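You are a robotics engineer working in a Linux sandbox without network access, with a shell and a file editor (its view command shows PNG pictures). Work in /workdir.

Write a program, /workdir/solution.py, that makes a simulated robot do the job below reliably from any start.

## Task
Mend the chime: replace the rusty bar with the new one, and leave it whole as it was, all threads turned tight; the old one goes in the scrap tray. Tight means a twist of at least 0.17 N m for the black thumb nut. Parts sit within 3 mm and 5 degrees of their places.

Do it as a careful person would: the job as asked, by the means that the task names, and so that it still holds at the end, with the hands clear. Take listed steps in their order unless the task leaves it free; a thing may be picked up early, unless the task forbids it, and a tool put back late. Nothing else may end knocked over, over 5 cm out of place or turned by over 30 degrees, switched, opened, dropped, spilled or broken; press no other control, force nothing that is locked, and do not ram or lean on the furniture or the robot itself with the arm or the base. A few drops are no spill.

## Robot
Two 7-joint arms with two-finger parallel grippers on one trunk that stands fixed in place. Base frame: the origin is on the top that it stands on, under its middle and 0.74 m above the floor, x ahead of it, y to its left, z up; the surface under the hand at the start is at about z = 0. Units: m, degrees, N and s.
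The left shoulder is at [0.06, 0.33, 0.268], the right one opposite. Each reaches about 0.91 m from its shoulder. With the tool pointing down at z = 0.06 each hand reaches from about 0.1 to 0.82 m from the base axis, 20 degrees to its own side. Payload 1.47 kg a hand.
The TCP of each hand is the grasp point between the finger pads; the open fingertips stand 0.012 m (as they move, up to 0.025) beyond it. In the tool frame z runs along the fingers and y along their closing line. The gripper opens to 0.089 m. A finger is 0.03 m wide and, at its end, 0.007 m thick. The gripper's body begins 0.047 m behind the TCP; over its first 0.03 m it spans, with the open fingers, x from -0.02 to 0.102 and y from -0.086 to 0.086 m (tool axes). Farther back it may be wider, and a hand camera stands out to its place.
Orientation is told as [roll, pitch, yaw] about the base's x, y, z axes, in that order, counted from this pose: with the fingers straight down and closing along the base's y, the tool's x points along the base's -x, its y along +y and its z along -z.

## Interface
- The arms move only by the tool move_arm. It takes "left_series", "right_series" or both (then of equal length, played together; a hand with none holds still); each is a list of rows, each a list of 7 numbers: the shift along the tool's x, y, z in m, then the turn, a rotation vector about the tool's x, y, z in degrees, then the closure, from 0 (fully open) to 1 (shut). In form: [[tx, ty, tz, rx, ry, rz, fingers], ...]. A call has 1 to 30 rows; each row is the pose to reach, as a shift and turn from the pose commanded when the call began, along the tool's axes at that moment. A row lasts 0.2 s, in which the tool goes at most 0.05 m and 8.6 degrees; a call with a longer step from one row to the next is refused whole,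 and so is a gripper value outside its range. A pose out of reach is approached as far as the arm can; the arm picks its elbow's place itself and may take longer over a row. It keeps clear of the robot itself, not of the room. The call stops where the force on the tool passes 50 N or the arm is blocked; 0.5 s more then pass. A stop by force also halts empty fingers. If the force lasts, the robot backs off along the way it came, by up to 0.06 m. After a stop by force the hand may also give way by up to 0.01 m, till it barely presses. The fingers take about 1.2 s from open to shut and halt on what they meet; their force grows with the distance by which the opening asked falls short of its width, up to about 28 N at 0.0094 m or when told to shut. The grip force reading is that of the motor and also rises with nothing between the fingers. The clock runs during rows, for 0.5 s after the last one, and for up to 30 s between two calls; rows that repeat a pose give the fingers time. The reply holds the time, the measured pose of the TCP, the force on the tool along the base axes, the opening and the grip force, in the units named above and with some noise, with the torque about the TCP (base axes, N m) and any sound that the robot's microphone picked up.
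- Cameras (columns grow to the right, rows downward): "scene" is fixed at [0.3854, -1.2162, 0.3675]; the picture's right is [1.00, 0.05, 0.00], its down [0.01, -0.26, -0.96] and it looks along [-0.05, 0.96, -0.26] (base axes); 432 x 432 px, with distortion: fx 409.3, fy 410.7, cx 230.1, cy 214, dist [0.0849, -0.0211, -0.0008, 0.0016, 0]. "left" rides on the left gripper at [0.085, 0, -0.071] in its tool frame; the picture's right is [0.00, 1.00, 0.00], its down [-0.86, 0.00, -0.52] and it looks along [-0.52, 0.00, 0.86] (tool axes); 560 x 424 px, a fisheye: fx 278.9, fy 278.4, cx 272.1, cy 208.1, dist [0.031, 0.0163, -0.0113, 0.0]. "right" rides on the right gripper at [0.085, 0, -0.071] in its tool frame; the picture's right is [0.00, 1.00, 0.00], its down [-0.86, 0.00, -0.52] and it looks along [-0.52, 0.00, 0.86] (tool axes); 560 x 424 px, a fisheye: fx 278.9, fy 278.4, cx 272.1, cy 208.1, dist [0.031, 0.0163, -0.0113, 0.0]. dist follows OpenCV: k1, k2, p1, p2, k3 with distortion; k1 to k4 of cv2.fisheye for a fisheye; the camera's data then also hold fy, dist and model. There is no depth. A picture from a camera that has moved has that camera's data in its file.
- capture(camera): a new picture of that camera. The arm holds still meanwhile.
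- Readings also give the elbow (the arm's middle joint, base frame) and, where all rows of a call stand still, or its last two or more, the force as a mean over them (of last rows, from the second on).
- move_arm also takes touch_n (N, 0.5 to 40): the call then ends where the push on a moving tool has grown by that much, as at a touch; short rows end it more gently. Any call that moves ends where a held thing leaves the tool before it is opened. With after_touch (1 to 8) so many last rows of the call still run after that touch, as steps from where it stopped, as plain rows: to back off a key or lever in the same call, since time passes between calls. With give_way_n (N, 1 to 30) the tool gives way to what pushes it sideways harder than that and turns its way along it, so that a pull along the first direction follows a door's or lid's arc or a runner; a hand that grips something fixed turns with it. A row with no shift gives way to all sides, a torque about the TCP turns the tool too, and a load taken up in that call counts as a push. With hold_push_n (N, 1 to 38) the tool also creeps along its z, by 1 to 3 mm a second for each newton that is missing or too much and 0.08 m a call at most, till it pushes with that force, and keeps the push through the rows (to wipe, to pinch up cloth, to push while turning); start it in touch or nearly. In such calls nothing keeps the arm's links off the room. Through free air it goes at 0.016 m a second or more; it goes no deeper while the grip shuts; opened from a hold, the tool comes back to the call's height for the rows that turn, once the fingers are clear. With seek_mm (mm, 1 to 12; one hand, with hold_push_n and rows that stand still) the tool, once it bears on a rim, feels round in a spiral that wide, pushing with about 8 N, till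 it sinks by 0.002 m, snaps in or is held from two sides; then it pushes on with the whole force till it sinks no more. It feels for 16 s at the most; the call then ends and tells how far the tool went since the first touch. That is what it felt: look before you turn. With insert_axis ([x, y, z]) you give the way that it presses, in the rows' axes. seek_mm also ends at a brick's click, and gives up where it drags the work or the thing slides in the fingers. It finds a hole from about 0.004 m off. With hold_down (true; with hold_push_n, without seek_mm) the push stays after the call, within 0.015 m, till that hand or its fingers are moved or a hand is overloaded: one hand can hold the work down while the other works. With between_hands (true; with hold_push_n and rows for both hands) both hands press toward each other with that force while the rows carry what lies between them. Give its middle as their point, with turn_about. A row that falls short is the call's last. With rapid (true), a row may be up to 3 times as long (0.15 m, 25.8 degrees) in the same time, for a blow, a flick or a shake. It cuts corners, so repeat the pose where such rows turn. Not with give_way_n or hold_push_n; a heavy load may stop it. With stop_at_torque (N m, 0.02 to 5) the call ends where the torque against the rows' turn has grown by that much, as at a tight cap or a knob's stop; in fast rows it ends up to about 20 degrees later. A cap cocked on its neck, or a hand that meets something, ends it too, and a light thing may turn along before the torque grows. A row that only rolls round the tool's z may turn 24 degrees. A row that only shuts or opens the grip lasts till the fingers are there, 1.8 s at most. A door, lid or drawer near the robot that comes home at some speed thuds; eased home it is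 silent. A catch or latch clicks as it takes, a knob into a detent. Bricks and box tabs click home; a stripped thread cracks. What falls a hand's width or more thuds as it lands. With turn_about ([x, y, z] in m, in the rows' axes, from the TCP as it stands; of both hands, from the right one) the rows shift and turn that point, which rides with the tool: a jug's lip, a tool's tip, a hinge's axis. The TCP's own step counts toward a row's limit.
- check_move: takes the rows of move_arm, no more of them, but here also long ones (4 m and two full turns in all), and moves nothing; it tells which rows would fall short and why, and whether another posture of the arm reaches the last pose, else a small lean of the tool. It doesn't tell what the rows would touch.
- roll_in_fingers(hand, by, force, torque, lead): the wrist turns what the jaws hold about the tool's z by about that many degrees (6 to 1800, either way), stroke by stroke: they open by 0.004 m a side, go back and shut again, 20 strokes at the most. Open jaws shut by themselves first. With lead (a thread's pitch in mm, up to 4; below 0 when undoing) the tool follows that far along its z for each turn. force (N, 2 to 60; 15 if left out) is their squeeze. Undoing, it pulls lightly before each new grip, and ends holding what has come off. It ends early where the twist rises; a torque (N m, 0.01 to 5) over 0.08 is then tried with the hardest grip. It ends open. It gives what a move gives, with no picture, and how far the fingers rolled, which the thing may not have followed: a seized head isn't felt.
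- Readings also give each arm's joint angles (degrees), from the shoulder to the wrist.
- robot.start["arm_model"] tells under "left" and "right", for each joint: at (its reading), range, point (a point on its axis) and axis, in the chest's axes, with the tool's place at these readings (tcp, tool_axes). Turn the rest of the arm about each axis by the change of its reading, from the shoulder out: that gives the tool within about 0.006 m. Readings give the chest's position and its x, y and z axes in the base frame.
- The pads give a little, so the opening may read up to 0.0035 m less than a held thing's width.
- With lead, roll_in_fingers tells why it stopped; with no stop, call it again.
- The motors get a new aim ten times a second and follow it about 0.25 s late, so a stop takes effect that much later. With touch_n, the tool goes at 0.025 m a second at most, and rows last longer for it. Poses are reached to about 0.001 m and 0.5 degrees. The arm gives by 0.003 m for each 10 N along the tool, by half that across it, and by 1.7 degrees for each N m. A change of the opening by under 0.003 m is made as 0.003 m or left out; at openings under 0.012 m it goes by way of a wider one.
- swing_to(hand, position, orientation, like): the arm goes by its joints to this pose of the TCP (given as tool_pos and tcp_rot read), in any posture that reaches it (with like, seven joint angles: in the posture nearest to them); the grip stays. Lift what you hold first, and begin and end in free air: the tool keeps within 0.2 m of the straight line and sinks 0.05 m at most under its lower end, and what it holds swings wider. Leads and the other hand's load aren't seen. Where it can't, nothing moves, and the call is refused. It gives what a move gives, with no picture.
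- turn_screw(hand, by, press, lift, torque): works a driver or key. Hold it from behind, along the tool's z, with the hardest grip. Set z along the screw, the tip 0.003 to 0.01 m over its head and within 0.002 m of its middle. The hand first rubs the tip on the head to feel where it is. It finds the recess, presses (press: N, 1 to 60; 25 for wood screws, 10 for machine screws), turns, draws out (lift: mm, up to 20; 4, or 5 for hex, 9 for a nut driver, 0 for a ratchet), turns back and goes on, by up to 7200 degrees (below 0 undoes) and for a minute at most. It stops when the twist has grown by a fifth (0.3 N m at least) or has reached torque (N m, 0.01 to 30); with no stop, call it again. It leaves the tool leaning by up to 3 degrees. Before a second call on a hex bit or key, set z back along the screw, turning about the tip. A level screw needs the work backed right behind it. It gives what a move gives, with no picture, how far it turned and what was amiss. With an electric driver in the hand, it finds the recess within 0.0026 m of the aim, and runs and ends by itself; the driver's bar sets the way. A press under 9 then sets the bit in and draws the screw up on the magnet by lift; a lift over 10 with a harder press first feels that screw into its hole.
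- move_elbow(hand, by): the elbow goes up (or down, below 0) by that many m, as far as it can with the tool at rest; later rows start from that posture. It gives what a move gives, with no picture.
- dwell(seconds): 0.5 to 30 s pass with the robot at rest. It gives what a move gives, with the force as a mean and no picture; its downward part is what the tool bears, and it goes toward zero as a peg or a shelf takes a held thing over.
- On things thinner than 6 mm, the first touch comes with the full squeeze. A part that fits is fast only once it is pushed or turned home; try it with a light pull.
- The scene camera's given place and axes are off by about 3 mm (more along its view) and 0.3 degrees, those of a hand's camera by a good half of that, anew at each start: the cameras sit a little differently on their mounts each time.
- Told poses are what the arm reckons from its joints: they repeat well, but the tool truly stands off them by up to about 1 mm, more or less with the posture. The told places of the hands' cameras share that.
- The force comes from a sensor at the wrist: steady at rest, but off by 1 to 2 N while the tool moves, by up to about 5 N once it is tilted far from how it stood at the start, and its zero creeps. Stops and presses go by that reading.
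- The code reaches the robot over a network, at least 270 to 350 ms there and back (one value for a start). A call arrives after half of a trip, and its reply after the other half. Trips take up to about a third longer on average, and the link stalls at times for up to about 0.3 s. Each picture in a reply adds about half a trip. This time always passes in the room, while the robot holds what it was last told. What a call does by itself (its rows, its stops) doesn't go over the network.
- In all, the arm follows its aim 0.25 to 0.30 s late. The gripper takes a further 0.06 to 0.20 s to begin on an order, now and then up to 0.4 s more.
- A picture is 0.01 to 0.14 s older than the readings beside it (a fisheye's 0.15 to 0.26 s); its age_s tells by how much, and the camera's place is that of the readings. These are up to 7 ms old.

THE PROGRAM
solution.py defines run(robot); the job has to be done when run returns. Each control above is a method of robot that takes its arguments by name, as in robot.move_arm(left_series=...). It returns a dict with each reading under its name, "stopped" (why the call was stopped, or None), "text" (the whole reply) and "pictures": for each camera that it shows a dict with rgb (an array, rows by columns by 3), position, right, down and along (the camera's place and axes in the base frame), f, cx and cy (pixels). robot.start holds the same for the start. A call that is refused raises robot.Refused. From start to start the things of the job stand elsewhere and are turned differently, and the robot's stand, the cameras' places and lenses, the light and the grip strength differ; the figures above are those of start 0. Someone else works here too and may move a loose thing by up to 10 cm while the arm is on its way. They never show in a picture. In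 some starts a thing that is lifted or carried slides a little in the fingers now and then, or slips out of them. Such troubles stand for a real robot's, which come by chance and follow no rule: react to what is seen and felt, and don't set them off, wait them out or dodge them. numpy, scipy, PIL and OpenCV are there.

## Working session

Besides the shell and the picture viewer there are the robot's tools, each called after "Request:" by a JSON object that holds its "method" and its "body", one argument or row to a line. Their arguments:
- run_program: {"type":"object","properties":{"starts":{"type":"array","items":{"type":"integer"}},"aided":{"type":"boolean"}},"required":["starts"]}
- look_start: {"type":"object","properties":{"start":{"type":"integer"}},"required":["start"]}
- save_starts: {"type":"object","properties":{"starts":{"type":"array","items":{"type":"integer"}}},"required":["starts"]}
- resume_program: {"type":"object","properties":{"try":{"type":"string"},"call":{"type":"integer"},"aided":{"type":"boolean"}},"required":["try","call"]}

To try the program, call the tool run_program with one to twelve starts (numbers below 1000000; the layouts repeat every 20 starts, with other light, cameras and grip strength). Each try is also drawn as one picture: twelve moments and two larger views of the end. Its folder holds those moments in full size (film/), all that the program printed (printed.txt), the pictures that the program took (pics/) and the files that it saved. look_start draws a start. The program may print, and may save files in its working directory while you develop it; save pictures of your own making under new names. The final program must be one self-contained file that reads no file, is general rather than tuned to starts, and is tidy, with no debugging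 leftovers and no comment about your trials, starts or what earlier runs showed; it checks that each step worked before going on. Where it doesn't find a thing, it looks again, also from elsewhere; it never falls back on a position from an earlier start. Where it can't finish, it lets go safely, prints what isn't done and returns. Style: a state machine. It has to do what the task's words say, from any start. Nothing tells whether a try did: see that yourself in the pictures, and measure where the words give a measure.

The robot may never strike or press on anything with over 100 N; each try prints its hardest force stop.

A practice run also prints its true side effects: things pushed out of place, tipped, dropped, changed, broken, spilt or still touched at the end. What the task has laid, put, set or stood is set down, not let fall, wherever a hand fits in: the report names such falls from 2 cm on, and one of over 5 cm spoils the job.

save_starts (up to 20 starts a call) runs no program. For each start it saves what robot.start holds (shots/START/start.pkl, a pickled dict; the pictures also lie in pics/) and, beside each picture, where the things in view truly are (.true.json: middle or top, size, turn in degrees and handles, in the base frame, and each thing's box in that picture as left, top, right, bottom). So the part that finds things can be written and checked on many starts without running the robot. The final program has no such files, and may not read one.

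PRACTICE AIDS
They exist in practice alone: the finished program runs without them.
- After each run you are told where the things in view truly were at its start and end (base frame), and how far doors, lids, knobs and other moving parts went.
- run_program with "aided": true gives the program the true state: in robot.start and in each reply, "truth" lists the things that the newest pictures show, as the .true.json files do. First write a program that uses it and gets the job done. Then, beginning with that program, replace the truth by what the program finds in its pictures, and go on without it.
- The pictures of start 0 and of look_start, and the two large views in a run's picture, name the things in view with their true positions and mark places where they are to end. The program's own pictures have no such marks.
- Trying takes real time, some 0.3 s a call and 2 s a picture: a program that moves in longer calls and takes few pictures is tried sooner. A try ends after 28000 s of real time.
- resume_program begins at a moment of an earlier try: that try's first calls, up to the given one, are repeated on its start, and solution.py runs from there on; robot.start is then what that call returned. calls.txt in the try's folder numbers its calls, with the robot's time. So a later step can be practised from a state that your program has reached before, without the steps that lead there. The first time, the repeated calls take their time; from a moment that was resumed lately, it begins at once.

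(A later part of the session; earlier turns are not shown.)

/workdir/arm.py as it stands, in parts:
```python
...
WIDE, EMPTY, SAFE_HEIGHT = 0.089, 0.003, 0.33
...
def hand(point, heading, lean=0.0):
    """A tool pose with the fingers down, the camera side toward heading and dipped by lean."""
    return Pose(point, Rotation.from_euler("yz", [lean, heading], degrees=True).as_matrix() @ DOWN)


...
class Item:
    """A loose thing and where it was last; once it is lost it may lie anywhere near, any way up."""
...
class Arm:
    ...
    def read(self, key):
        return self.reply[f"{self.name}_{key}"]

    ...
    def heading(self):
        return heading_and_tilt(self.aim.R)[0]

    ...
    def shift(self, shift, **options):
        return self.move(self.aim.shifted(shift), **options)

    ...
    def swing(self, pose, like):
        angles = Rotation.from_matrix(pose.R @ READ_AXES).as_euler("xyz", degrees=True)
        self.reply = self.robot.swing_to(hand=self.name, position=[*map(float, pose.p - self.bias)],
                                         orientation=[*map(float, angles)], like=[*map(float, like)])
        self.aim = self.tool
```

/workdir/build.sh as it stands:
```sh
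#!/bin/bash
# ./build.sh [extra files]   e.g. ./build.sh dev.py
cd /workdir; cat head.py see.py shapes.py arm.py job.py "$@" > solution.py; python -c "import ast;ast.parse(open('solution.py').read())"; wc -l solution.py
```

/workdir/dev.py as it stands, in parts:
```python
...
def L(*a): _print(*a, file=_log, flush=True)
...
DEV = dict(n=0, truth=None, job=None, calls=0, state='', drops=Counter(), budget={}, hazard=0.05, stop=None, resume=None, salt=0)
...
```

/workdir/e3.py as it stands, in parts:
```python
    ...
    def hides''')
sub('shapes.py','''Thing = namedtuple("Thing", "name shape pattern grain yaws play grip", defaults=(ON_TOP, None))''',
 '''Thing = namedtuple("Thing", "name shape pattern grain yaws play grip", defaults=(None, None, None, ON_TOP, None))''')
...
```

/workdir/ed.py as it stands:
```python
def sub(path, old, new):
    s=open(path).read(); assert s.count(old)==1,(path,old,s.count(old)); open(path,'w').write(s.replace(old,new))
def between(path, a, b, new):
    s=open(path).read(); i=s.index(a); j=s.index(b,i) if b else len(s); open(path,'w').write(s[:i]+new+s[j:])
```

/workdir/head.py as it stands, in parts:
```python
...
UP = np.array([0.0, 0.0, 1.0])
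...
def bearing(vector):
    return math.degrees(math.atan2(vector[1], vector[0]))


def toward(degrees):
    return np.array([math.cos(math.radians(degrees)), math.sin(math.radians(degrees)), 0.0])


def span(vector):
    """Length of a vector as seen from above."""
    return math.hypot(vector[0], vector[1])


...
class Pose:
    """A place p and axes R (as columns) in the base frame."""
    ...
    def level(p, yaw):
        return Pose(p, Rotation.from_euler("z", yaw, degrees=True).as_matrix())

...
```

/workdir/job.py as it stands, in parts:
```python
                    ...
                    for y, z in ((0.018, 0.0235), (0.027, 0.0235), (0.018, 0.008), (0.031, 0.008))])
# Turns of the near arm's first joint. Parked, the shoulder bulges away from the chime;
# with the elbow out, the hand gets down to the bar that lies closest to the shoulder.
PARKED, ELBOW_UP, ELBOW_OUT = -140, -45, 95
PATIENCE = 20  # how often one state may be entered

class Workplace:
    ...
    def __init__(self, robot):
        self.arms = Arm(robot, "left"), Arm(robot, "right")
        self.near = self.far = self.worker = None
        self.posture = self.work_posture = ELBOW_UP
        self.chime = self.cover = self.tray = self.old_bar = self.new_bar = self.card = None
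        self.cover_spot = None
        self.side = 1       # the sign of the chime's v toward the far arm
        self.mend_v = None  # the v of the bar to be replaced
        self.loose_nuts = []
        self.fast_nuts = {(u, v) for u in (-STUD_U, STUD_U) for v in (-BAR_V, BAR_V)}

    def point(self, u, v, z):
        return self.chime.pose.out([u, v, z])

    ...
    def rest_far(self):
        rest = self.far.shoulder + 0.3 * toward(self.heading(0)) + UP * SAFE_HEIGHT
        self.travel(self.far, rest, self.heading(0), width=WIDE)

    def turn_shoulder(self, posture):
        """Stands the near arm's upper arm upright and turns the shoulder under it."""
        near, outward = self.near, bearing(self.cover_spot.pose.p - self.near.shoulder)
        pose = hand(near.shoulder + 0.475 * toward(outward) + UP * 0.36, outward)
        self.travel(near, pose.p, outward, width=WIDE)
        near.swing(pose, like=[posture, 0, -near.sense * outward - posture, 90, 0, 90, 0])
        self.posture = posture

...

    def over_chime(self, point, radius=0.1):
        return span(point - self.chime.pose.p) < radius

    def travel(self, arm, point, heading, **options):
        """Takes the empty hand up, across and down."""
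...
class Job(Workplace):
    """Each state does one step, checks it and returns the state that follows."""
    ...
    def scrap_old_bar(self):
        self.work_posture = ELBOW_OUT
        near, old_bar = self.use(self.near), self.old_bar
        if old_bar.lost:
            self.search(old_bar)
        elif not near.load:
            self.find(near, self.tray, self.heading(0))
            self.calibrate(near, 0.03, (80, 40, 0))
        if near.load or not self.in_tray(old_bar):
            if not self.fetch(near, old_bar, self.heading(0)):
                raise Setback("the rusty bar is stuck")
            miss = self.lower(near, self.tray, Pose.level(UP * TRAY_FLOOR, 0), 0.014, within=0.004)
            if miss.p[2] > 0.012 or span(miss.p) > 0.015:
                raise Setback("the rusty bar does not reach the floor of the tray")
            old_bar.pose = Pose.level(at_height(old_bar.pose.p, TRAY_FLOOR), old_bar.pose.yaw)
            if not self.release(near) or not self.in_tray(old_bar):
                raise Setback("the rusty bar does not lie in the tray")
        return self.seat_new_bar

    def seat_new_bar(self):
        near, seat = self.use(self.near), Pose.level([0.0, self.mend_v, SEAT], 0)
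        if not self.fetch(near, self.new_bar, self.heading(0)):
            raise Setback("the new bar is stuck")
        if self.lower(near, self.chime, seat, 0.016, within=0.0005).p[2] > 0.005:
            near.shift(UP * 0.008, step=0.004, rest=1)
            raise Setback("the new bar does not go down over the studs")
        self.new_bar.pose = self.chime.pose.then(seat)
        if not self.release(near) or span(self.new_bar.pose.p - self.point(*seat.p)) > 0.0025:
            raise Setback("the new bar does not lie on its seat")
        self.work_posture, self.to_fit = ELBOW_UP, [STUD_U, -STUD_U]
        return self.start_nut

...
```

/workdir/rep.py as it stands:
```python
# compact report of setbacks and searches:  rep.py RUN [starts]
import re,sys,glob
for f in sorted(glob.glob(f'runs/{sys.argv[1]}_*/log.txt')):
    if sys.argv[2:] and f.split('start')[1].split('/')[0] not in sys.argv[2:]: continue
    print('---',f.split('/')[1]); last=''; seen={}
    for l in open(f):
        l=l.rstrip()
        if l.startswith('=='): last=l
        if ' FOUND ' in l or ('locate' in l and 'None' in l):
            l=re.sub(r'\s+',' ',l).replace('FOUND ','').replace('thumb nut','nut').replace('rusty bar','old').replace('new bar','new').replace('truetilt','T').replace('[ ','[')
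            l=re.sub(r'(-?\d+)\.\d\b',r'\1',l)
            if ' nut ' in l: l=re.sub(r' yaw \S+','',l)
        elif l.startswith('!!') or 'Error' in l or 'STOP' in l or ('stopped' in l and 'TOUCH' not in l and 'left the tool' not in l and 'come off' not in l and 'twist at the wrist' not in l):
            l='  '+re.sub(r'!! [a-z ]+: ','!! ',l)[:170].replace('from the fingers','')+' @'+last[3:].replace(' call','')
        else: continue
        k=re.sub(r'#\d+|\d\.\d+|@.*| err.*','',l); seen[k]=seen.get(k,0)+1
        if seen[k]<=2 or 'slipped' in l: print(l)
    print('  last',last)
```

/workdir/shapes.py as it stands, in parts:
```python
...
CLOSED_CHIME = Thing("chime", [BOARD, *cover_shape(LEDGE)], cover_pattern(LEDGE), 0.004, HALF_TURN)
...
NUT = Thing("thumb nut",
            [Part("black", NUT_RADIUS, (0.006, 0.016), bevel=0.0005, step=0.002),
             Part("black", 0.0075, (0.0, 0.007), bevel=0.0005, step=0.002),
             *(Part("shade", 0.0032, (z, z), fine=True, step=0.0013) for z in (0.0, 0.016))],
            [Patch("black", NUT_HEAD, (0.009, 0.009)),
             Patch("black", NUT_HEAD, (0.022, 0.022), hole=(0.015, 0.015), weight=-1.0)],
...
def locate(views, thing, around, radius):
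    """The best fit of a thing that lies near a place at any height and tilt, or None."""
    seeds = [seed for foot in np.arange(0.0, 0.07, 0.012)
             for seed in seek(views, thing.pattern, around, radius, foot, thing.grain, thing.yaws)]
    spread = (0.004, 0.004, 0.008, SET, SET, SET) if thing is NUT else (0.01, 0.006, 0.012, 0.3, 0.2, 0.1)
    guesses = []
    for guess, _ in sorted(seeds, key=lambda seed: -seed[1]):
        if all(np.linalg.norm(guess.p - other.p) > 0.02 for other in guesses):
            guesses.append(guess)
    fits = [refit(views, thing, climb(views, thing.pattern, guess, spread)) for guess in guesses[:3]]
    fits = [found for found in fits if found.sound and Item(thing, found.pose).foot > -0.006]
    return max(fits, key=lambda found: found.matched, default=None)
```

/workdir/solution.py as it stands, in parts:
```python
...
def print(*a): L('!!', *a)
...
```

```bash
cd /workdir && cat > e6.py <<'E'
from ed import *
between('job.py','''# Turns of the near arm's first joint.''','''PATIENCE = 20 ''','')
sub('job.py','''self.posture = self.work_posture = ELBOW_UP''','''self.posture = self.work_posture = "elbow up"  # of the near arm''')
between('job.py','''    def turn_shoulder(self, posture):''','''    def over_chime(''','''    def take_posture(self, posture):
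        """Swings the near arm into another posture, high over the place for the cover.

        Parked, its shoulder bulges away from the chime. With the elbow out, its hand comes closest to it.
        """
        near, outward = self.near, bearing(self.cover_spot.pose.p - self.near.shoulder)
        pose, first = hand(near.shoulder + 0.475 * toward(outward) + UP * 0.36, outward), -near.sense * outward
        self.travel(near, pose.p, outward, width=WIDE)
        near.swing(pose, like={"parked": [-140, 0, first + 140, 90, 0, 90, 0],
                               "elbow up": [first, 0, 0, 90, 0, 90, 0],
                               "elbow out": [first + 120, -65, -60, 90, -60, 115, 45]}[posture])
        self.posture = posture

    def use(self, arm):
        """Takes the other arm out of the way of this one."""
        if arm is self.near and self.worker is not arm:
            self.rest_far()
        posture = self.work_posture if arm is self.near else "parked"
        if posture != self.posture:
            self.take_posture(posture)
        self.worker = arm
        return arm

''')
sub('job.py','''        self.work_posture = ELBOW_OUT
''','''        if span(self.point(0.0, self.mend_v, 0.0) - self.near.shoulder) < 0.2:
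            self.work_posture = "elbow out"
''')
sub('job.py','''self.work_posture, self.to_fit = ELBOW_UP,''','''self.work_posture, self.to_fit = "elbow up",''')
sub('shapes.py','''    fits = [found for found in fits if found.sound and Item(thing, found.pose).foot > -0.006]''',
'''    fits = [found for found in fits if found.sound and (found.share > 0.7 or thing is NUT)
            and Item(thing, found.pose).foot > -0.006]''')
E
python e6.py; cat head.py see.py shapes.py arm.py job.py > solution.py; cat >> solution.py <<'E'
def run(robot):
    j=Job(robot); j.far,j.near=j.arms; j.worker=j.near
    j.chime=Item(CLOSED_CHIME,Pose.level([.2268,-.197,0],-45)); j.cover_spot=Item(None,Pose.level(j.point(.455,-.21,0),-45))
    n=j.near; P=lambda t:print(t,n.reply['clock'],[int(x) for x in n.read('joint angles')],n.read('elbow'))
    for rep in range(2):
      for p in ('parked','elbow out'):
        j.take_posture(p); P(p)
      j.travel(n,j.point(.475,-.026,.175),j.heading(0)); P('tray')
      for a in (80,40,0): j.travel(n,j.point(.03,0,.19),j.heading(a)); P(a)
      j.travel(n,j.point(0,-.049,.115),j.heading(0),width=.037); P('hover')
      n.shift(-UP*.01); n.shift(-UP*.02,step=.005); P('low')
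      if rep: j.take_posture('elbow up'); P('up'); j.take_posture('elbow out'); P('out')
E
```

```text
(no output)
```

Request:
{"method": "resume_program", "body": {
  "try": "032_start13",
  "call": 181,
  "aided": true
}}

```text
start 13: the program ran to its end; ended at 782 s after 41 calls; force stops 0; side effects: none; picture: runs/035_start13/film.png
truly, at the start (base frame, m): new bar middle [0.442, -0.324, 0.019], turned -22.0 degrees; chime cover middle [0.226, -0.198, 0.057], turned -45.0 degrees; scrap tray top [0.544, -0.552, 0.004], turned -45.0 degrees; scrap tray middle [0.544, -0.552, 0.013], turned -45.0 degrees; leaflet middle [0.611, -0.143, 0.133], turned -64.0 degrees; card rest middle [0.442, -0.324, 0.009], turned -22.0 degrees; door chime base middle [0.226, -0.198, 0.03], turned -45.0 degrees
truly, at the end (base frame, m): brass tone bar middle [0.26, -0.165, 0.052], turned -45.0 degrees; new bar middle [0.442, -0.324, 0.019], turned -22.0 degrees; black thumb nut middle [0.106, -0.142, 0.026], turned -103.0 degrees; black thumb nut middle [0.339, -0.264, 0.026], turned -107.0 degrees; black thumb nut middle [0.228, -0.133, 0.062], turned -45.0 degrees; black thumb nut middle [0.292, -0.197, 0.062], turned -45.0 degrees; chime cover middle [0.392, -0.675, 0.039], turned -45.0 degrees; rusty bar middle [0.195, -0.23, 0.052], turned -45.0 degrees; scrap tray top [0.544, -0.552, 0.004], turned -45.0 degrees; scrap tray middle [0.544, -0.552, 0.013], turned -45.0 degrees; door chime base middle [0.227, -0.197, 0.03], turned -45.0 degrees
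parked 691.4 [-134, 6, 93, 95, -6, 85, 5] [0.0768, -0.388, 0.5601]
elbow out 698.3 [72, -60, -62, 90, -57, 113, 41] [0.0288, -0.577, 0.4321]
tray 702.7 [92, -67, -83, 102, -66, 91, 60] [0.1211, -0.5971, 0.384]
80 709.4 [86, -75, -42, 160, -41, 89, 38] [0.0779, -0.6051, 0.379]
40 712.0 [77, -68, -37, 161, -34, 83, 71] [0.0349, -0.588, 0.4151]
0 714.3 [67, -62, -30, 162, -27, 77, 103] [-0.007, -0.5609, 0.4442]
hover 717.4 [59, -76, -30, 180, -30, 75, 104] [-0.055, -0.5798, 0.383]
low 720.6 [77, -92, -60, 180, -60, 91, 122] [0.04, -0.6269, 0.2831]
parked 735.4 [-134, 6, 94, 95, -6, 85, 5] [0.076, -0.388, 0.56]
elbow out 742.1 [72, -60, -62, 90, -57, 113, 41] [0.029, -0.5771, 0.4321]
tray 746.6 [92, -67, -83, 102, -67, 90, 61] [0.122, -0.5971, 0.3852]
80 753.2 [86, -75, -43, 160, -41, 89, 38] [0.08, -0.605, 0.3799]
40 755.5 [77, -67, -38, 161, -35, 83, 71] [0.0381, -0.587, 0.4169]
0 757.9 [68, -62, -31, 162, -28, 77, 104] [-0.002, -0.562, 0.444]
hover 761.0 [60, -75, -31, 180, -31, 75, 105] [-0.053, -0.5801, 0.3839]
low 764.1 [73, -85, -56, 181, -56, 85, 119] [0.022, -0.6212, 0.318]
up 776.8 [-39, 0, -5, 95, 0, 84, 0] [0.096, -0.366, 0.5609]
out 781.7 [71, -60, -62, 90, -57, 113, 41] [0.0279, -0.5769, 0.432]
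```

```bash
cd /workdir && cat > c1.py <<'E'
DEV['salt'] = 2
def SETUP(job):
    kinds = ['lay_nut_aside', 'start_nut', 'scrap_old_bar', 'seat_new_bar', 'close_cover']
    DEV['budget'] = {k: 1 for k in DEV['rng'].choice(kinds, 2, replace=False, p=[.05, .25, .2, .25, .25])}; DEV['hazard'] = 0.06; L('budget', DEV['budget'])
E
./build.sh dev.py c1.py
```

```text
1458 solution.py
```

Request:
{"method": "run_program", "body": {
  "starts": [14,9,13,5,8,2,6,10],
  "aided": true
}}

```text
start 14: the program ran to its end; ended at 1888 s after 742 calls; force stops 0; side effects: none; picture: runs/036_start14/film.png
truly, at the start (base frame, m): new bar middle [0.421, -0.334, 0.019], turned -26.0 degrees; chime cover middle [0.191, -0.163, 0.057], turned -45.0 degrees; scrap tray top [0.509, -0.516, 0.004], turned -45.0 degrees; leaflet middle [0.472, -0.076, 0.133], turned -37.0 degrees; scrap tray middle [0.509, -0.516, 0.013], turned -45.0 degrees; card rest middle [0.421, -0.334, 0.009], turned -26.0 degrees; door chime base middle [0.191, -0.163, 0.03], turned -45.0 degrees
truly, at the end (base frame, m): brass tone bar middle [0.224, -0.127, 0.052], turned -46.0 degrees; new bar middle [0.159, -0.189, 0.052], turned -46.0 degrees; black thumb nut middle [0.19, -0.223, 0.062], turned -22.0 degrees; black thumb nut middle [0.193, -0.094, 0.062], turned -59.0 degrees; black thumb nut middle [0.256, -0.159, 0.062], turned -65.0 degrees; chime cover middle [0.191, -0.159, 0.057], turned -46.0 degrees; rusty bar middle [0.509, -0.517, 0.006], turned -45.0 degrees; scrap tray top [0.51, -0.516, 0.004], turned -45.0 degrees; card rest middle [0.419, -0.335, 0.009], turned -26.0 degrees; leaflet middle [0.472, -0.076, 0.133], turned -37.0 degrees; door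 chime base middle [0.191, -0.159, 0.03], turned -46.0 degrees; scrap tray middle [0.51, -0.516, 0.013], turned -45.0 degrees

start 9: the program ran to its end; ended at 1660 s after 550 calls; force stops 0; side effects: chime cover is still touched; picture: runs/036_start9/film.png
truly, at the start (base frame, m): new bar middle [0.216, -0.437, 0.019], turned -78.0 degrees; chime cover middle [0.226, -0.198, 0.057], turned -45.0 degrees; scrap tray top [0.544, -0.552, 0.004], turned -45.0 degrees; leaflet middle [0.631, -0.172, 0.133], turned -42.0 degrees; scrap tray middle [0.544, -0.552, 0.013], turned -45.0 degrees; card rest middle [0.216, -0.437, 0.009], turned -78.0 degrees; door chime base middle [0.226, -0.198, 0.03], turned -45.0 degrees
truly, at the end (base frame, m): brass tone bar middle [0.259, -0.163, 0.052], turned -47.0 degrees; new bar middle [0.192, -0.227, 0.052], turned -47.0 degrees; black thumb nut middle [0.223, -0.259, 0.062], turned -113.0 degrees; black thumb nut middle [0.229, -0.131, 0.062], turned -61.0 degrees; black thumb nut middle [0.29, -0.196, 0.062], turned -66.0 degrees; chime cover middle [0.225, -0.195, 0.071], turned -47.0 degrees; rusty bar middle [0.545, -0.552, 0.006], turned -45.0 degrees; scrap tray top [0.544, -0.551, 0.004], turned -45.0 degrees; door chime base middle [0.226, -0.195, 0.03], turned -47.0 degrees; card rest middle [0.216, -0.437, 0.009], turned -78.0 degrees; leaflet middle [0.631, -0.172, 0.133], turned -42.0 degrees

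start 13: the program ran to its end; ended at 1655 s after 581 calls; force stops 0; side effects: none; picture: runs/036_start13/film.png
truly, at the start (base frame, m): new bar middle [0.442, -0.324, 0.019], turned -22.0 degrees; chime cover middle [0.226, -0.198, 0.057], turned -45.0 degrees; scrap tray top [0.544, -0.552, 0.004], turned -45.0 degrees; scrap tray middle [0.544, -0.552, 0.013], turned -45.0 degrees; leaflet middle [0.611, -0.143, 0.133], turned -64.0 degrees; card rest middle [0.442, -0.324, 0.009], turned -22.0 degrees; door chime base middle [0.226, -0.198, 0.03], turned -45.0 degrees
truly, at the end (base frame, m): brass tone bar middle [0.26, -0.163, 0.052], turned -46.0 degrees; new bar middle [0.195, -0.228, 0.052], turned -45.0 degrees; black thumb nut middle [0.226, -0.259, 0.062], turned 4.0 degrees; black thumb nut middle [0.229, -0.131, 0.062], turned -59.0 degrees; black thumb nut middle [0.292, -0.195, 0.062], turned -62.0 degrees; chime cover middle [0.228, -0.195, 0.057], turned -45.0 degrees; rusty bar middle [0.545, -0.551, 0.006], turned -45.0 degrees; scrap tray top [0.544, -0.551, 0.004], turned -45.0 degrees; card rest middle [0.442, -0.324, 0.009], turned -22.0 degrees; door chime base middle [0.228, -0.195, 0.03], turned -46.0 degrees; scrap tray middle [0.544, -0.551, 0.013], turned -45.0 degrees; leaflet middle [0.611, -0.143, 0.133], turned -64.0 degrees

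start 5: the program ran to its end; ended at 1631 s after 576 calls; force stops 0; side effects: none; picture: runs/036_start5/film.png
truly, at the start (base frame, m): new bar middle [0.467, -0.325, 0.019], turned -84.0 degrees; chime cover middle [0.226, -0.198, 0.057], turned -45.0 degrees; scrap tray top [0.544, -0.552, 0.004], turned -45.0 degrees; leaflet middle [0.611, -0.051, 0.133], turned -50.0 degrees; scrap tray middle [0.544, -0.552, 0.013], turned -45.0 degrees; card rest middle [0.467, -0.325, 0.009], turned -84.0 degrees; door chime base middle [0.226, -0.198, 0.03], turned -45.0 degrees
truly, at the end (base frame, m): brass tone bar middle [0.259, -0.161, 0.052], turned -45.0 degrees; new bar middle [0.195, -0.226, 0.052], turned -45.0 degrees; black thumb nut middle [0.226, -0.258, 0.062], turned -7.0 degrees; black thumb nut middle [0.227, -0.129, 0.062], turned -58.0 degrees; black thumb nut middle [0.291, -0.193, 0.062], turned -58.0 degrees; chime cover middle [0.227, -0.194, 0.057], turned -45.0 degrees; rusty bar middle [0.544, -0.552, 0.006], turned -45.0 degrees; scrap tray top [0.545, -0.551, 0.004], turned -45.0 degrees; card rest middle [0.467, -0.325, 0.009], turned -84.0 degrees; door chime base middle [0.227, -0.194, 0.03], turned -45.0 degrees; scrap tray middle [0.545, -0.551, 0.013], turned -45.0 degrees; leaflet middle [0.611, -0.051, 0.133], turned -50.0 degrees

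start 8: the program ran to its end; ended at 1545 s after 525 calls; force stops 0; side effects: none; picture: runs/036_start8/film.png
truly, at the start (base frame, m): new bar middle [0.313, -0.452, 0.019], turned -13.0 degrees; chime cover middle [0.226, -0.198, 0.057], turned -45.0 degrees; scrap tray top [0.544, -0.552, 0.004], turned -45.0 degrees; leaflet middle [0.651, -0.118, 0.133], turned -36.0 degrees; card rest middle [0.313, -0.452, 0.009], turned -13.0 degrees; scrap tray middle [0.544, -0.552, 0.013], turned -45.0 degrees; door chime base middle [0.226, -0.198, 0.03], turned -45.0 degrees
truly, at the end (base frame, m): brass tone bar middle [0.261, -0.163, 0.052], turned -45.0 degrees; new bar middle [0.196, -0.226, 0.052], turned -45.0 degrees; black thumb nut middle [0.227, -0.259, 0.062], turned 9.0 degrees; black thumb nut middle [0.229, -0.131, 0.062], turned -61.0 degrees; black thumb nut middle [0.292, -0.195, 0.062], turned -64.0 degrees; chime cover middle [0.228, -0.195, 0.057], turned -45.0 degrees; rusty bar middle [0.545, -0.551, 0.006], turned -45.0 degrees; scrap tray top [0.545, -0.552, 0.004], turned -45.0 degrees; card rest middle [0.313, -0.452, 0.009], turned -13.0 degrees; door chime base middle [0.228, -0.195, 0.03], turned -45.0 degrees; scrap tray middle [0.545, -0.552, 0.013], turned -45.0 degrees; leaflet middle [0.651, -0.118, 0.133], turned -36.0 degrees

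start 2: the program ran to its end; ended at 1517 s after 497 calls; force stops 0; side effects: none; picture: runs/036_start2/film.png
truly, at the start (base frame, m): new bar middle [0.369, -0.429, 0.019], turned -36.0 degrees; chime cover middle [0.226, -0.198, 0.057], turned -45.0 degrees; scrap tray top [0.544, -0.552, 0.004], turned -45.0 degrees; leaflet middle [0.572, -0.105, 0.133], turned -32.0 degrees; card rest middle [0.369, -0.429, 0.009], turned -36.0 degrees; scrap tray middle [0.544, -0.552, 0.013], turned -45.0 degrees; door chime base middle [0.226, -0.198, 0.03], turned -45.0 degrees
truly, at the end (base frame, m): brass tone bar middle [0.26, -0.161, 0.052], turned -46.0 degrees; new bar middle [0.195, -0.225, 0.052], turned -46.0 degrees; black thumb nut middle [0.226, -0.257, 0.062], turned -24.0 degrees; black thumb nut middle [0.229, -0.128, 0.062], turned -62.0 degrees; black thumb nut middle [0.292, -0.193, 0.062], turned -65.0 degrees; chime cover middle [0.227, -0.193, 0.057], turned -46.0 degrees; rusty bar middle [0.545, -0.552, 0.006], turned -45.0 degrees; scrap tray top [0.545, -0.551, 0.004], turned -45.0 degrees; card rest middle [0.369, -0.429, 0.009], turned -36.0 degrees; door chime base middle [0.227, -0.193, 0.03], turned -46.0 degrees; leaflet middle [0.572, -0.105, 0.133], turned -32.0 degrees; scrap tray middle [0.545, -0.551, 0.013], turned -45.0 degrees

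start 6: the program ran to its end; ended at 1559 s after 493 calls; force stops 0; side effects: none; picture: runs/036_start6/film.png
truly, at the start (base frame, m): new bar middle [0.334, -0.477, 0.019], turned -48.0 degrees; chime cover middle [0.226, -0.198, 0.057], turned -45.0 degrees; scrap tray top [0.544, -0.552, 0.004], turned -45.0 degrees; leaflet middle [0.58, -0.089, 0.133], turned -41.0 degrees; card rest middle [0.334, -0.477, 0.009], turned -48.0 degrees; scrap tray middle [0.544, -0.552, 0.013], turned -45.0 degrees; door chime base middle [0.226, -0.198, 0.03], turned -45.0 degrees
truly, at the end (base frame, m): brass tone bar middle [0.261, -0.161, 0.052], turned -46.0 degrees; new bar middle [0.195, -0.225, 0.052], turned -46.0 degrees; black thumb nut middle [0.227, -0.258, 0.062], turned 6.0 degrees; black thumb nut middle [0.229, -0.129, 0.062], turned -57.0 degrees; black thumb nut middle [0.292, -0.193, 0.062], turned -59.0 degrees; chime cover middle [0.228, -0.193, 0.057], turned -45.0 degrees; rusty bar middle [0.545, -0.552, 0.006], turned -45.0 degrees; scrap tray top [0.545, -0.552, 0.004], turned -45.0 degrees; card rest middle [0.334, -0.477, 0.009], turned -48.0 degrees; door chime base middle [0.228, -0.193, 0.03], turned -46.0 degrees; scrap tray middle [0.545, -0.552, 0.013], turned -45.0 degrees; leaflet middle [0.58, -0.089, 0.133], turned -41.0 degrees

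start 10: the program ran to its end; ended at 1626 s after 517 calls; force stops 0; side effects: chime cover is still touched; picture: runs/036_start10/film.png
truly, at the start (base frame, m): new bar middle [0.341, -0.473, 0.019], turned -41.0 degrees; chime cover middle [0.226, -0.198, 0.057], turned -45.0 degrees; scrap tray top [0.544, -0.552, 0.004], turned -45.0 degrees; leaflet middle [0.653, -0.177, 0.133], turned -60.0 degrees; card rest middle [0.341, -0.473, 0.009], turned -41.0 degrees; door chime base middle [0.226, -0.198, 0.03], turned -45.0 degrees; scrap tray middle [0.544, -0.552, 0.013], turned -45.0 degrees
truly, at the end (base frame, m): brass tone bar middle [0.261, -0.163, 0.052], turned -45.0 degrees; new bar middle [0.196, -0.228, 0.052], turned -45.0 degrees; black thumb nut middle [0.228, -0.26, 0.062], turned -9.0 degrees; black thumb nut middle [0.229, -0.131, 0.062], turned -56.0 degrees; black thumb nut middle [0.293, -0.195, 0.062], turned -61.0 degrees; chime cover middle [0.228, -0.196, 0.071], turned -45.0 degrees; rusty bar middle [0.544, -0.551, 0.006], turned -45.0 degrees; scrap tray top [0.544, -0.552, 0.004], turned -45.0 degrees; door chime base middle [0.228, -0.196, 0.03], turned -45.0 degrees; card rest middle [0.341, -0.473, 0.009], turned -41.0 degrees; leaflet middle [0.653, -0.177, 0.133], turned -60.0 degrees
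```

```bash
cd /workdir; python rep.py 036 | cut -c1-150 | head -70; for s in 9 10; do echo; awk '/== close_cover/{c++} c>=1' runs/036_start$s/log.txt | grep -v "^==" | sed -E 's/F \[[^]]*\] Mz \S+ //' | awk '/out of reach/{n++} n<=1' | tail -16 | cut -c1-230; done
```

```text
--- 036_start10
  !! the rusty bar slipped  @scrap_old_bar 152
 #56 0.86 old [240 -28 -0] yaw 179 tilt 0 err [1 -2 -0] yaw -0 T 0
  !! the new bar slipped  @seat_new_bar 239
 #76 0 new [237 -48 -1] yaw 179 tilt 0 err [0 -1 -1] yaw -0 T 0
  !! the right arm fell short: out of reach @close_cover 460
  !! the right arm fell short: out of reach @close_cover 497
  !! Not done: putting the cover on, clearing the hands. @close_cover 515
  last == close_cover call 515
--- 036_start13
  !! the rusty bar slipped  @scrap_old_bar 144
 #55 0.79 old [140 -58 23] yaw 174 tilt 18 axis -5 err [0 -1 -0] yaw -0 T 18
  !! the rusty bar slipped  @scrap_old_bar 180
 #66 0.93 old [278 -42 -1] yaw 175 tilt 0 err [0 -1 -1] yaw 0 T 0
  !! the new bar slipped  @seat_new_bar 267
 #87 0.88 new [142 -15 18] yaw 170 tilt 8 axis -10 err [0 -0 -0] yaw 0 T 9
  !! the new bar slipped  @seat_new_bar 288
 #96 0.88 new [144 -17 18] yaw 176 tilt 8 axis -4 err [-0 0 -1] yaw 0 T 9
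  !! The chime is mended. @clear_hands 577
  last == clear_hands call 577
--- 036_start14
  !! the new bar slipped  @seat_new_bar 188
 #65 0.92 new [229 -28 -0] yaw -179 tilt 0 err [-0 -0 -0] yaw 0 T 0
  !! something keeps the fingers from the new bar @seat_new_bar 207
 #72 0.95 new [229 -28 -0] yaw -179 tilt 0 err [-0 -0 -1] yaw 0 T 0
  !! something keeps the fingers from the new bar @seat_new_bar 238
 #79 0.97 new [229 -28 -1] yaw -179 tilt 0 err [-0 -0 -1] yaw 0 T 0
  !! the new bar slipped  @seat_new_bar 299
 #95 0.95 new [228 -29 -0] yaw 178 tilt 0 err [0 -0 -1] yaw -0 T 0
 #102 0.93 new [228 -29 -1] yaw 178 tilt 0 err [0 -0 -1] yaw -0 T 0
 #109 0.89 new [228 -28 -0] yaw 178 tilt 0 err [0 -0 -0] yaw -0 T 0
 #116 0.98 new [228 -29 -1] yaw 178 tilt 0 err [0 -0 -1] yaw -0 T 0
  !! the thumb nut slipped  @start_nut 480
 #136 0.93 nut [120 -43 17] tilt 2 err [0 0 -0] T 0
  !! The chime is mended. @clear_hands 738
  last == clear_hands call 738
--- 036_start2
  !! the thumb nut slipped  @start_nut 230
 #76 0.89 nut [122 -44 18] tilt 1 err [-0 0 0] T 0
  !! The chime is mended. @clear_hands 493
  last == clear_hands call 493
--- 036_start5
  !! the thumb nut slipped  @lay_nut_aside 132
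 #41 0.86 nut [125 -44 18] tilt 1 err [-0 0 0] T 0
  !! the rusty bar slipped  @scrap_old_bar 177
 #64 0.86 old [151 -37 21] yaw 179 tilt 16 axis -1 err [-0 0 -0] yaw -0 T 16
  !! the thumb nut slipped  @start_nut 295
 #97 0.92 nut [117 -48 18] tilt 1 err [-0 -0 0] T 0
  !! The chime is mended. @clear_hands 572
  last == clear_hands call 572
--- 036_start6
  !! the thumb nut slipped  @start_nut 228
 #77 0.91 nut [113 -42 17] tilt 2 err [-0 0 0] T 0
  !! The chime is mended. @clear_hands 489
  last == clear_hands call 489
--- 036_start8
  !! the rusty bar slipped  @scrap_old_bar 147
 #55 0.88 old [229 -27 -0] yaw -180 tilt 0 err [1 1 -0] yaw -0 T 0
  !! the thumb nut slipped  @start_nut 271
 #88 0.89 nut [116 -44 17] tilt 2 err [0 -1 0] T 0
  !! The chime is mended. @clear_hands 521
  last == clear_hands call 521
--- 036_start9
  !! the new bar slipped  @seat_new_bar 194
 #66 0.83 new [154 -38 20] yaw -176 tilt 15 axis 4 err [0 -0 -1] yaw -0 T 16
  !! the thumb nut slipped  @start_nut 275
 #87 0.87 nut [122 -3 18] tilt 2 err [0 0 0] T 0
  !! the right arm fell short: out of reach @close_cover 493
  !! the right arm fell short: out of reach @close_cover 530
  !! Not done: putting the cover on, clearing the hands. @close_cover 548

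  . 517 r 1605.1 [ 462.7 -206.4  127.9] w 0.0399 J [-87, 11, 42, 123, -11, 48, -83] 
 #126 held [0.9, 0.91, 0.38] [ 1.3 -0.0 85.2] cover [ 463.1 -205.2   42.1] yaw 1.9 tilt 0.1 err [ 0.8 -0.2 -0.5] yaw -0.2 truetilt 0
  . 519 r 1609.9 [228.9 -32.7 126.1] w 0.0399 J [-59, -35, 50, 156, 33, 53, -79] 
  . 520 r 1611.8 [228.9 -32.4 174.6] w 0.0399 J [-58, -41, 44, 152, 30, 63, -79] 
 #127 held [0.85, 0.85, 0.35] [ 1.4 -0.1 85.3] cover [229.2 -31.4  88.4] yaw -0.0 tilt 0.2 err [ 0.1 -0.6 -0.0] yaw -0.2 truetilt 0
  . 522 r 1615.9 [ -1.2  -2.4 171.2] w 0.0399 J [-19, -80, 47, 162, 46, 93, -50] 
 #128 held [0.88, 0.87, 0.35] [ 1.3 -0.0 85.3] cover [-0.1 -2.0 85.2] yaw -0.0 tilt 0.5 err [ 0.9 -0.2 -0.1] yaw -0.2 truetilt 0
 #128 sight True [0.88] chime [ 226.1 -195.0   -0.1] yaw -47.2 tilt 0.0 err [ 0.1 -0.0  0.4] yaw -0.2 truetilt 0
  . 524 r 1617.9 [ -0.4  -2.0 170.2] w 0.0399 J [-19, -81, 47, 163, 46, 92, -50] 
  . 525 r 1619.2 [ -0.9  -0.5 171.1] w 0.0399 J [-19, -81, 47, 162, 46, 92, -50] 
  . 526 r 1620.5 [ -1.1  -1.8 171.4] w 0.0399 J [-19, -81, 47, 163, 46, 92, -50] 
  . 527 r 1621.8 [ -0.6  -1.1 171.1] w 0.0399 J [-19, -80, 47, 163, 46, 92, -50] 
  * 528 r 1626.0 [ -0.6  -1.2 118.4] w 0.0399 J [-19, -84, 59, 168, 59, 91, -53] {'touch_n': 4}
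 #129 held [0.93, 0.93, 0.36] [ 1.4  0.0 85.3] cover [-0.2  0.0 31.8] yaw -0.0 tilt 0.4 err [ 1.1 -0.1 -0.3] yaw -0.2 truetilt 0
 #129 sight True [0.6] chime [ 226.3 -194.7   -0.1] yaw -47.1 tilt 0.0 err [0.3 0.3 0.4] yaw -0.1 truetilt 0
  * 530 r 1628.6 [ -0.3  -1.7 117.9] w 0.0399 J [-19, -85, 59, 168, 59, 91, -53] {'touch_n': 2.5} right hand out of reach, approached as far as the arm can: row 3 (row 3: the arm would meet the robot's body; short by 0.004 m and 0

  . 484 r 1573.6 [ 519.6 -212.7  129.4] w 0.04 J [-78, 24, 37, 107, -18, 53, -77] 
 #118 held [0.9, 0.9, 0.38] [-0.3 -0.4 86.1] cover [ 520.3 -213.6   42.8] yaw -0.1 tilt 0.1 err [-0.0 -1.3  0.2] yaw -0.1 truetilt 0
  . 486 r 1578.8 [230.1 -29.3 127.6] w 0.04 J [-56, -32, 49, 155, 30, 51, -77] 
  . 487 r 1580.7 [229.9 -28.9 174.4] w 0.04 J [-55, -38, 43, 150, 28, 61, -78] 
 #119 held [0.87, 0.88, 0.35] [-0.3 -0.5 86.1] cover [230.9 -29.7  88.0] yaw 0.0 tilt 0.2 err [ 0.7 -0.5 -0.3] yaw -0.1 truetilt 0
  . 489 r 1584.7 [ -0.0   1.1 171.4] w 0.04 J [-17, -77, 46, 163, 44, 89, -50] 
 #120 held [0.91, 0.91, 0.34] [-0.3 -0.4 86.1] cover [ 1.2  0.3 84.6] yaw 0.1 tilt 0.3 err [ 0.6  0.3 -0.4] yaw 0.0 truetilt 0
 #120 sight True [1.0] chime [ 228.8 -195.0   -0.2] yaw -45.0 tilt 0.0 err [0.8 1.0 0.3] yaw -0.0 truetilt 0
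  . 491 r 1586.5 [  0.3   0.8 171.0] w 0.04 J [-17, -77, 46, 163, 44, 89, -50] 
  . 492 r 1587.8 [ -1.3   0.5 171.6] w 0.04 J [-17, -77, 46, 163, 44, 89, -49] 
  . 493 r 1589.1 [ -0.7   1.3 171.1] w 0.04 J [-17, -77, 46, 163, 45, 89, -50] 
  . 494 r 1590.3 [ -1.2   0.5 171.2] w 0.04 J [-17, -77, 46, 163, 44, 89, -49] 
  * 495 r 1594.5 [ -0.9   0.5 118.3] w 0.04 J [-18, -82, 59, 168, 58, 88, -53] {'touch_n': 4}
 #121 held [0.92, 0.92, 0.34] [-0.3 -0.4 86.2] cover [ 0.2 -0.4 32.1] yaw 0.0 tilt 0.2 err [ 0.8  0.7 -0.1] yaw 0.0 truetilt 0
 #121 sight True [0.59] chime [ 228.7 -194.8    0.0] yaw -45.0 tilt 0.0 err [0.7 1.2 0.5] yaw -0.0 truetilt 0
  * 497 r 1596.8 [ -0.6   0.6 117.7] w 0.04 J [-18, -82, 59, 168, 58, 88, -53] {'touch_n': 2.5} right hand out of reach, approached as far as the arm can: row 3 (row 3: the arm would meet the robot's body; short by 0.004 m and 0.0
```

```bash
cd /workdir && ls && cat build.sh && wc -l head.py see.py shapes.py arm.py job.py dev.py c1.py && cat head.py && cat arm.py
```

```text
__pycache__
a2.py
aided1.py
arm.py
build.sh
c1.py
c2.py
col.py
dev.py
e1.py
e2.py
e3.py
e4.py
e5.py
e6.py
ed.py
geo.py
head.py
j3.py
job.py
kin.py
lib0.py
lib1.py
log.txt
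mk.sh
mont.py
off.py
p1.py
p10.py
p2.py
p3.py
p4.py
p5.py
p6.py
p7.py
p8.py
p9.py
pics
pk.py
q1.py
q2.py
q3.py
q4.py
q5.py
rep.py
res.sh
runs
see.py
shapes.py
short.py
shots
slides.py
solution.py
start0
t1.py
t10.py
t11.py
t12.py
t13.py
t14.py
t15.py
t16.py
t17.py
t18.py
t19.py
t2.py
t20.py
t21.py
t22.py
t23.py
t24.py
t3.py
t4.py
t5.py
t6.py
t7.py
t8.py
t9.py
tmp
vers
#!/bin/bash
# ./build.sh [extra files]   e.g. ./build.sh dev.py
cd /workdir; cat head.py see.py shapes.py arm.py job.py "$@" > solution.py; python -c "import ast;ast.parse(open('solution.py').read())"; wc -l solution.py
   78 head.py
  321 see.py
  114 shapes.py
  192 arm.py
  640 job.py
  109 dev.py
    4 c1.py
 1458 total
import math
from collections import Counter, namedtuple
from contextlib import suppress

import cv2
import numpy as np
from scipy.spatial.transform import Rotation

UP = np.array([0.0, 0.0, 1.0])
FLAT = np.array([1.0, 1.0, 0.0])


# ---------------------------------------------------------------- geometry

def wrap(degrees, period=360.0):
    return (degrees + period / 2) % period - period / 2


def bearing(vector):
    return math.degrees(math.atan2(vector[1], vector[0]))


def toward(degrees):
    return np.array([math.cos(math.radians(degrees)), math.sin(math.radians(degrees)), 0.0])


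def span(vector):
    """Length of a vector as seen from above."""
    return math.hypot(vector[0], vector[1])


def at_height(point, z):
    return np.array([point[0], point[1], z])


class Pose:
    """A place p and axes R (as columns) in the base frame."""

    def __init__(self, p, R):
        self.p, self.R = np.array(p, float), np.array(R, float)

    @staticmethod
    def level(p, yaw):
        return Pose(p, Rotation.from_euler("z", yaw, degrees=True).as_matrix())

    @property
    def yaw(self):
        return bearing(self.R[:, 0])

    @property
    def tilt(self):
        return math.degrees(math.atan2(span(self.R[:, 2]), self.R[2, 2]))

    def out(self, points):
        return self.p + np.asarray(points, float) @ self.R.T

    def into(self, points):
        return (np.asarray(points, float) - self.p) @ self.R

    def then(self, local):
        return Pose(self.out(local.p), self.R @ local.R)

    def sees(self, other):
        return Pose(self.into(other.p), self.R.T @ other.R)

    def inverse(self):
        return Pose(-self.p @ self.R, self.R.T)

    def shifted(self, shift):
        return Pose(self.p + shift, self.R)

    def nudged(self, change):
        """Shifted and turned (rotation vector, radians) along its own axes."""
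        return Pose(self.out(change[:3]), self.R @ cv2.Rodrigues(np.array(change[3:], float))[0])

    def facing(self, yaw):
        """The same pose of a thing that is alike at both ends, with its x nearest to this yaw."""
        return self if abs(wrap(self.yaw - yaw)) <= 90 else Pose(self.p, self.R * [-1, -1, 1])


# ---------------------------------------------------------------- the arms

class Setback(Exception):
    """A step did not work out; it may be tried again."""


WIDE, EMPTY, SAFE_HEIGHT = 0.089, 0.003, 0.33
DOWN = np.diag([1.0, -1.0, -1.0])
READ_AXES = np.diag([-1.0, 1.0, -1.0])


def hand(point, heading, lean=0.0):
    """A tool pose with the fingers down, the camera side toward heading and dipped by lean."""
    return Pose(point, Rotation.from_euler("yz", [lean, heading], degrees=True).as_matrix() @ DOWN)


def heading_and_tilt(R):
    axis = np.cross(-UP, R[:, 2])
    tilt = axis / max(np.linalg.norm(axis), 1e-9) * math.atan2(np.linalg.norm(axis), -R[2, 2])
    return bearing(Rotation.from_rotvec(-tilt).apply(R[:, 0])), tilt


def angle_of(R):
    return math.degrees(Rotation.from_matrix(R).magnitude())


class Item:
    """A loose thing and where it was last; once it is lost it may lie anywhere near, any way up."""

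    def __init__(self, thing, pose):
        self.thing, self.pose = thing, pose
        self.lost, self.misses = False, 0

    @property
    def corners(self):
        return self.pose.out(corners(self.thing.shape))

    @property
    def foot(self):
        return self.corners[:, 2].min()

    @property
    def top(self):
        return self.corners[:, 2].max()

    @property
    def middle(self):
        return self.pose.out(self.thing.shape[0].middle)


class Arm:
    def __init__(self, robot, name):
        self.robot, self.name = robot, name
        self.sense = 1 if name == "left" else -1
        self.shoulder = np.array([0.06, 0.33 * self.sense, 0.0])
        self.mount = np.zeros(6)  # how the camera truly sits, against its told place
        self.bias = np.zeros(3)   # from the told place of the tool to the one that the pictures go by
        self.load, self.hold = None, None  # the item in the fingers and its pose in the tool's frame
        self.closure = 0.0
        self.reply = robot.start
        self.aim = self.tool

    def read(self, key):
        return self.reply[f"{self.name}_{key}"]

    @property
    def tool(self):
        axes = Rotation.from_euler("xyz", self.read("tcp_rot"), degrees=True).as_matrix() @ READ_AXES
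        return Pose(self.bias + self.read("tool_pos"), axes)

    @property
    def heading(self):
        return heading_and_tilt(self.aim.R)[0]

    @property
    def lean(self):
        return math.degrees(math.asin(-self.aim.R[2, 0]))

    def look(self):
        picture = self.robot.capture(camera=self.name)["pictures"][self.name]
        view = View(picture, self.mount, self.read("grip_width"))
        drift = 0.3 * (view.tool.p - self.tool.p)
        self.bias, self.aim = self.bias + drift, self.aim.shifted(drift)
        return view

    def check_load(self):
        if self.load:
            item, item.pose = self.load, self.tool.then(self.hold)
            if "left the tool" in self.reply["text"] or self.read("grip_width") < EMPTY:
                self.load, item.lost = None, True
                raise Setback(f"the {item.thing.name} slipped from the fingers")

    def play(self, poses, closure=None, **options):
        """Runs through the poses; False where a touch or a twist ended that early."""
        self.closure = self.closure if closure is None else closure
        while poses:
            steps = [self.aim.sees(pose) for pose in poses[:30]]
            count = next((k for k, step in enumerate(steps) if angle_of(step.R) > 160), len(steps))
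            rows = [[*map(float, step.p), *map(float, Rotation.from_matrix(step.R).as_rotvec(degrees=True)),
                     self.closure] for step in steps[:count]]
            self.reply = self.robot.move_arm(**{f"{self.name}_series": rows}, **options)
            goal, poses = poses[count - 1], poses[count:]
            stopped, short = self.reply["stopped"], "out of reach" in self.reply["text"]
            self.aim = self.tool if stopped or short or "hold_push_n" in options else goal
            self.check_load()
            if stopped and options:
                return False
            miss = self.tool.sees(goal)
            if stopped or (short and (poses or np.linalg.norm(miss.p) > 0.005 or angle_of(miss.R) > 2)):
                raise Setback(f"the {self.name} arm fell short: {stopped or 'out of reach'}")
        return True

    def move(self, goal, width=None, step=0.035, rest=0, **options):
        """Goes straight to a pose, turning the way round that keeps the wrist within its range."""
        (first, first_tilt), (last, last_tilt) = heading_and_tilt(self.aim.R), heading_and_tilt(goal.R)
        swept = wrap(bearing(goal.p - self.shoulder) - bearing(self.aim.p - self.shoulder))
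        wrist = self.sense * self.read("joint angles")[6] - swept
        spin = wrap(last - first + wrist) - wrist
        turn = abs(spin) + math.degrees(np.linalg.norm(last_tilt - first_tilt))
        count = max(1, math.ceil(max(np.linalg.norm(goal.p - self.aim.p) / step, turn / 7.5)))
        poses = [Pose(self.aim.p + k * (goal.p - self.aim.p),
                      Rotation.from_rotvec(first_tilt + k * (last_tilt - first_tilt)).as_matrix()
                      @ hand(UP, first + k * spin).R) for k in np.arange(1, count + 1) / count]
        return self.play(poses + poses[-1:] * rest, None if width is None else 1 - width / WIDE, **options)

    def go(self, point, heading=None, **options):
        return self.move(hand(point, self.heading if heading is None else heading), **options)

    def shift(self, shift, **options):
        return self.move(self.aim.shifted(shift), **options)

    def rise(self, height, **options):
        if self.aim.p[2] < height - 0.002:
            self.shift(UP * (height - self.aim.p[2]), **options)

    def settle(self, goal, within=0.0006):
        """Goes to a pose and takes out the play of the joints."""
        if np.linalg.norm(goal.p - self.tool.p) > 0.004 or angle_of(self.tool.sees(goal).R) > 3:
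            self.move(goal, rest=1)
        for _ in range(4):
            miss = self.tool.sees(goal)
            if span(miss.p) < within and abs(miss.p[2]) < 0.0015 and angle_of(miss.R) < 0.4:
                break
            self.move(self.aim.nudged(0.7 * np.append(miss.p, Rotation.from_matrix(miss.R).as_rotvec())), rest=1)

    def feel(self, shift, force, step=0.0015):
        """Feels its way along a shift; True where something stops it twice at the same place."""
        goal, stop = self.aim.shifted(shift), None
        for _ in range(5):
            if self.move(goal, step=step, rest=1, touch_n=force):
                return False
            if stop is not None and abs(self.tool.p[2] - stop) < 0.001:
                break
            stop = self.tool.p[2]
        return True

    def in_reach(self, point):
        """The nearest point at this height that the hand gets to with its fingers down."""
        reach, way = math.sqrt(0.649 ** 2 - point[2] ** 2) + 0.056, (point - self.shoulder) * FLAT
        return point + way * (np.clip(span(way), 0.165, reach) / span(way) - 1)

    def raise_elbow(self):
        self.reply = self.robot.move_elbow(hand=self.name, by=0.2)
        self.aim = self.tool

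    def take(self, item):
        """Notes that the shut fingers hold this item, midway between them."""
        hold = self.tool.sees(item.pose)
        self.load, self.hold = item, Pose(hold.p * [1, 0, 1], hold.R)

    def fingers(self, width):
        self.load = None
        self.play([self.aim], 1 - width / WIDE)

    def carrying(self, pose):
        """The tool pose that brings the load to this pose."""
        return pose.then(self.hold.inverse())

    def roll(self, **options):
        """Turns a nut stroke by stroke; tells why that stopped, or None."""
        self.reply = self.robot.roll_in_fingers(hand=self.name, **options)
        self.aim = self.tool
        self.closure = 1.0 if self.read("grasp_force") > 5 else max(0.0, 1 - self.read("grip_width") / WIDE)
        return self.reply["stopped"]

    def swing(self, pose, like):
        angles = Rotation.from_matrix(pose.R @ READ_AXES).as_euler("xyz", degrees=True)
        self.reply = self.robot.swing_to(hand=self.name, position=[*map(float, pose.p - self.bias)],
                                         orientation=[*map(float, angles)], like=[*map(float, like)])
        self.aim = self.tool
```

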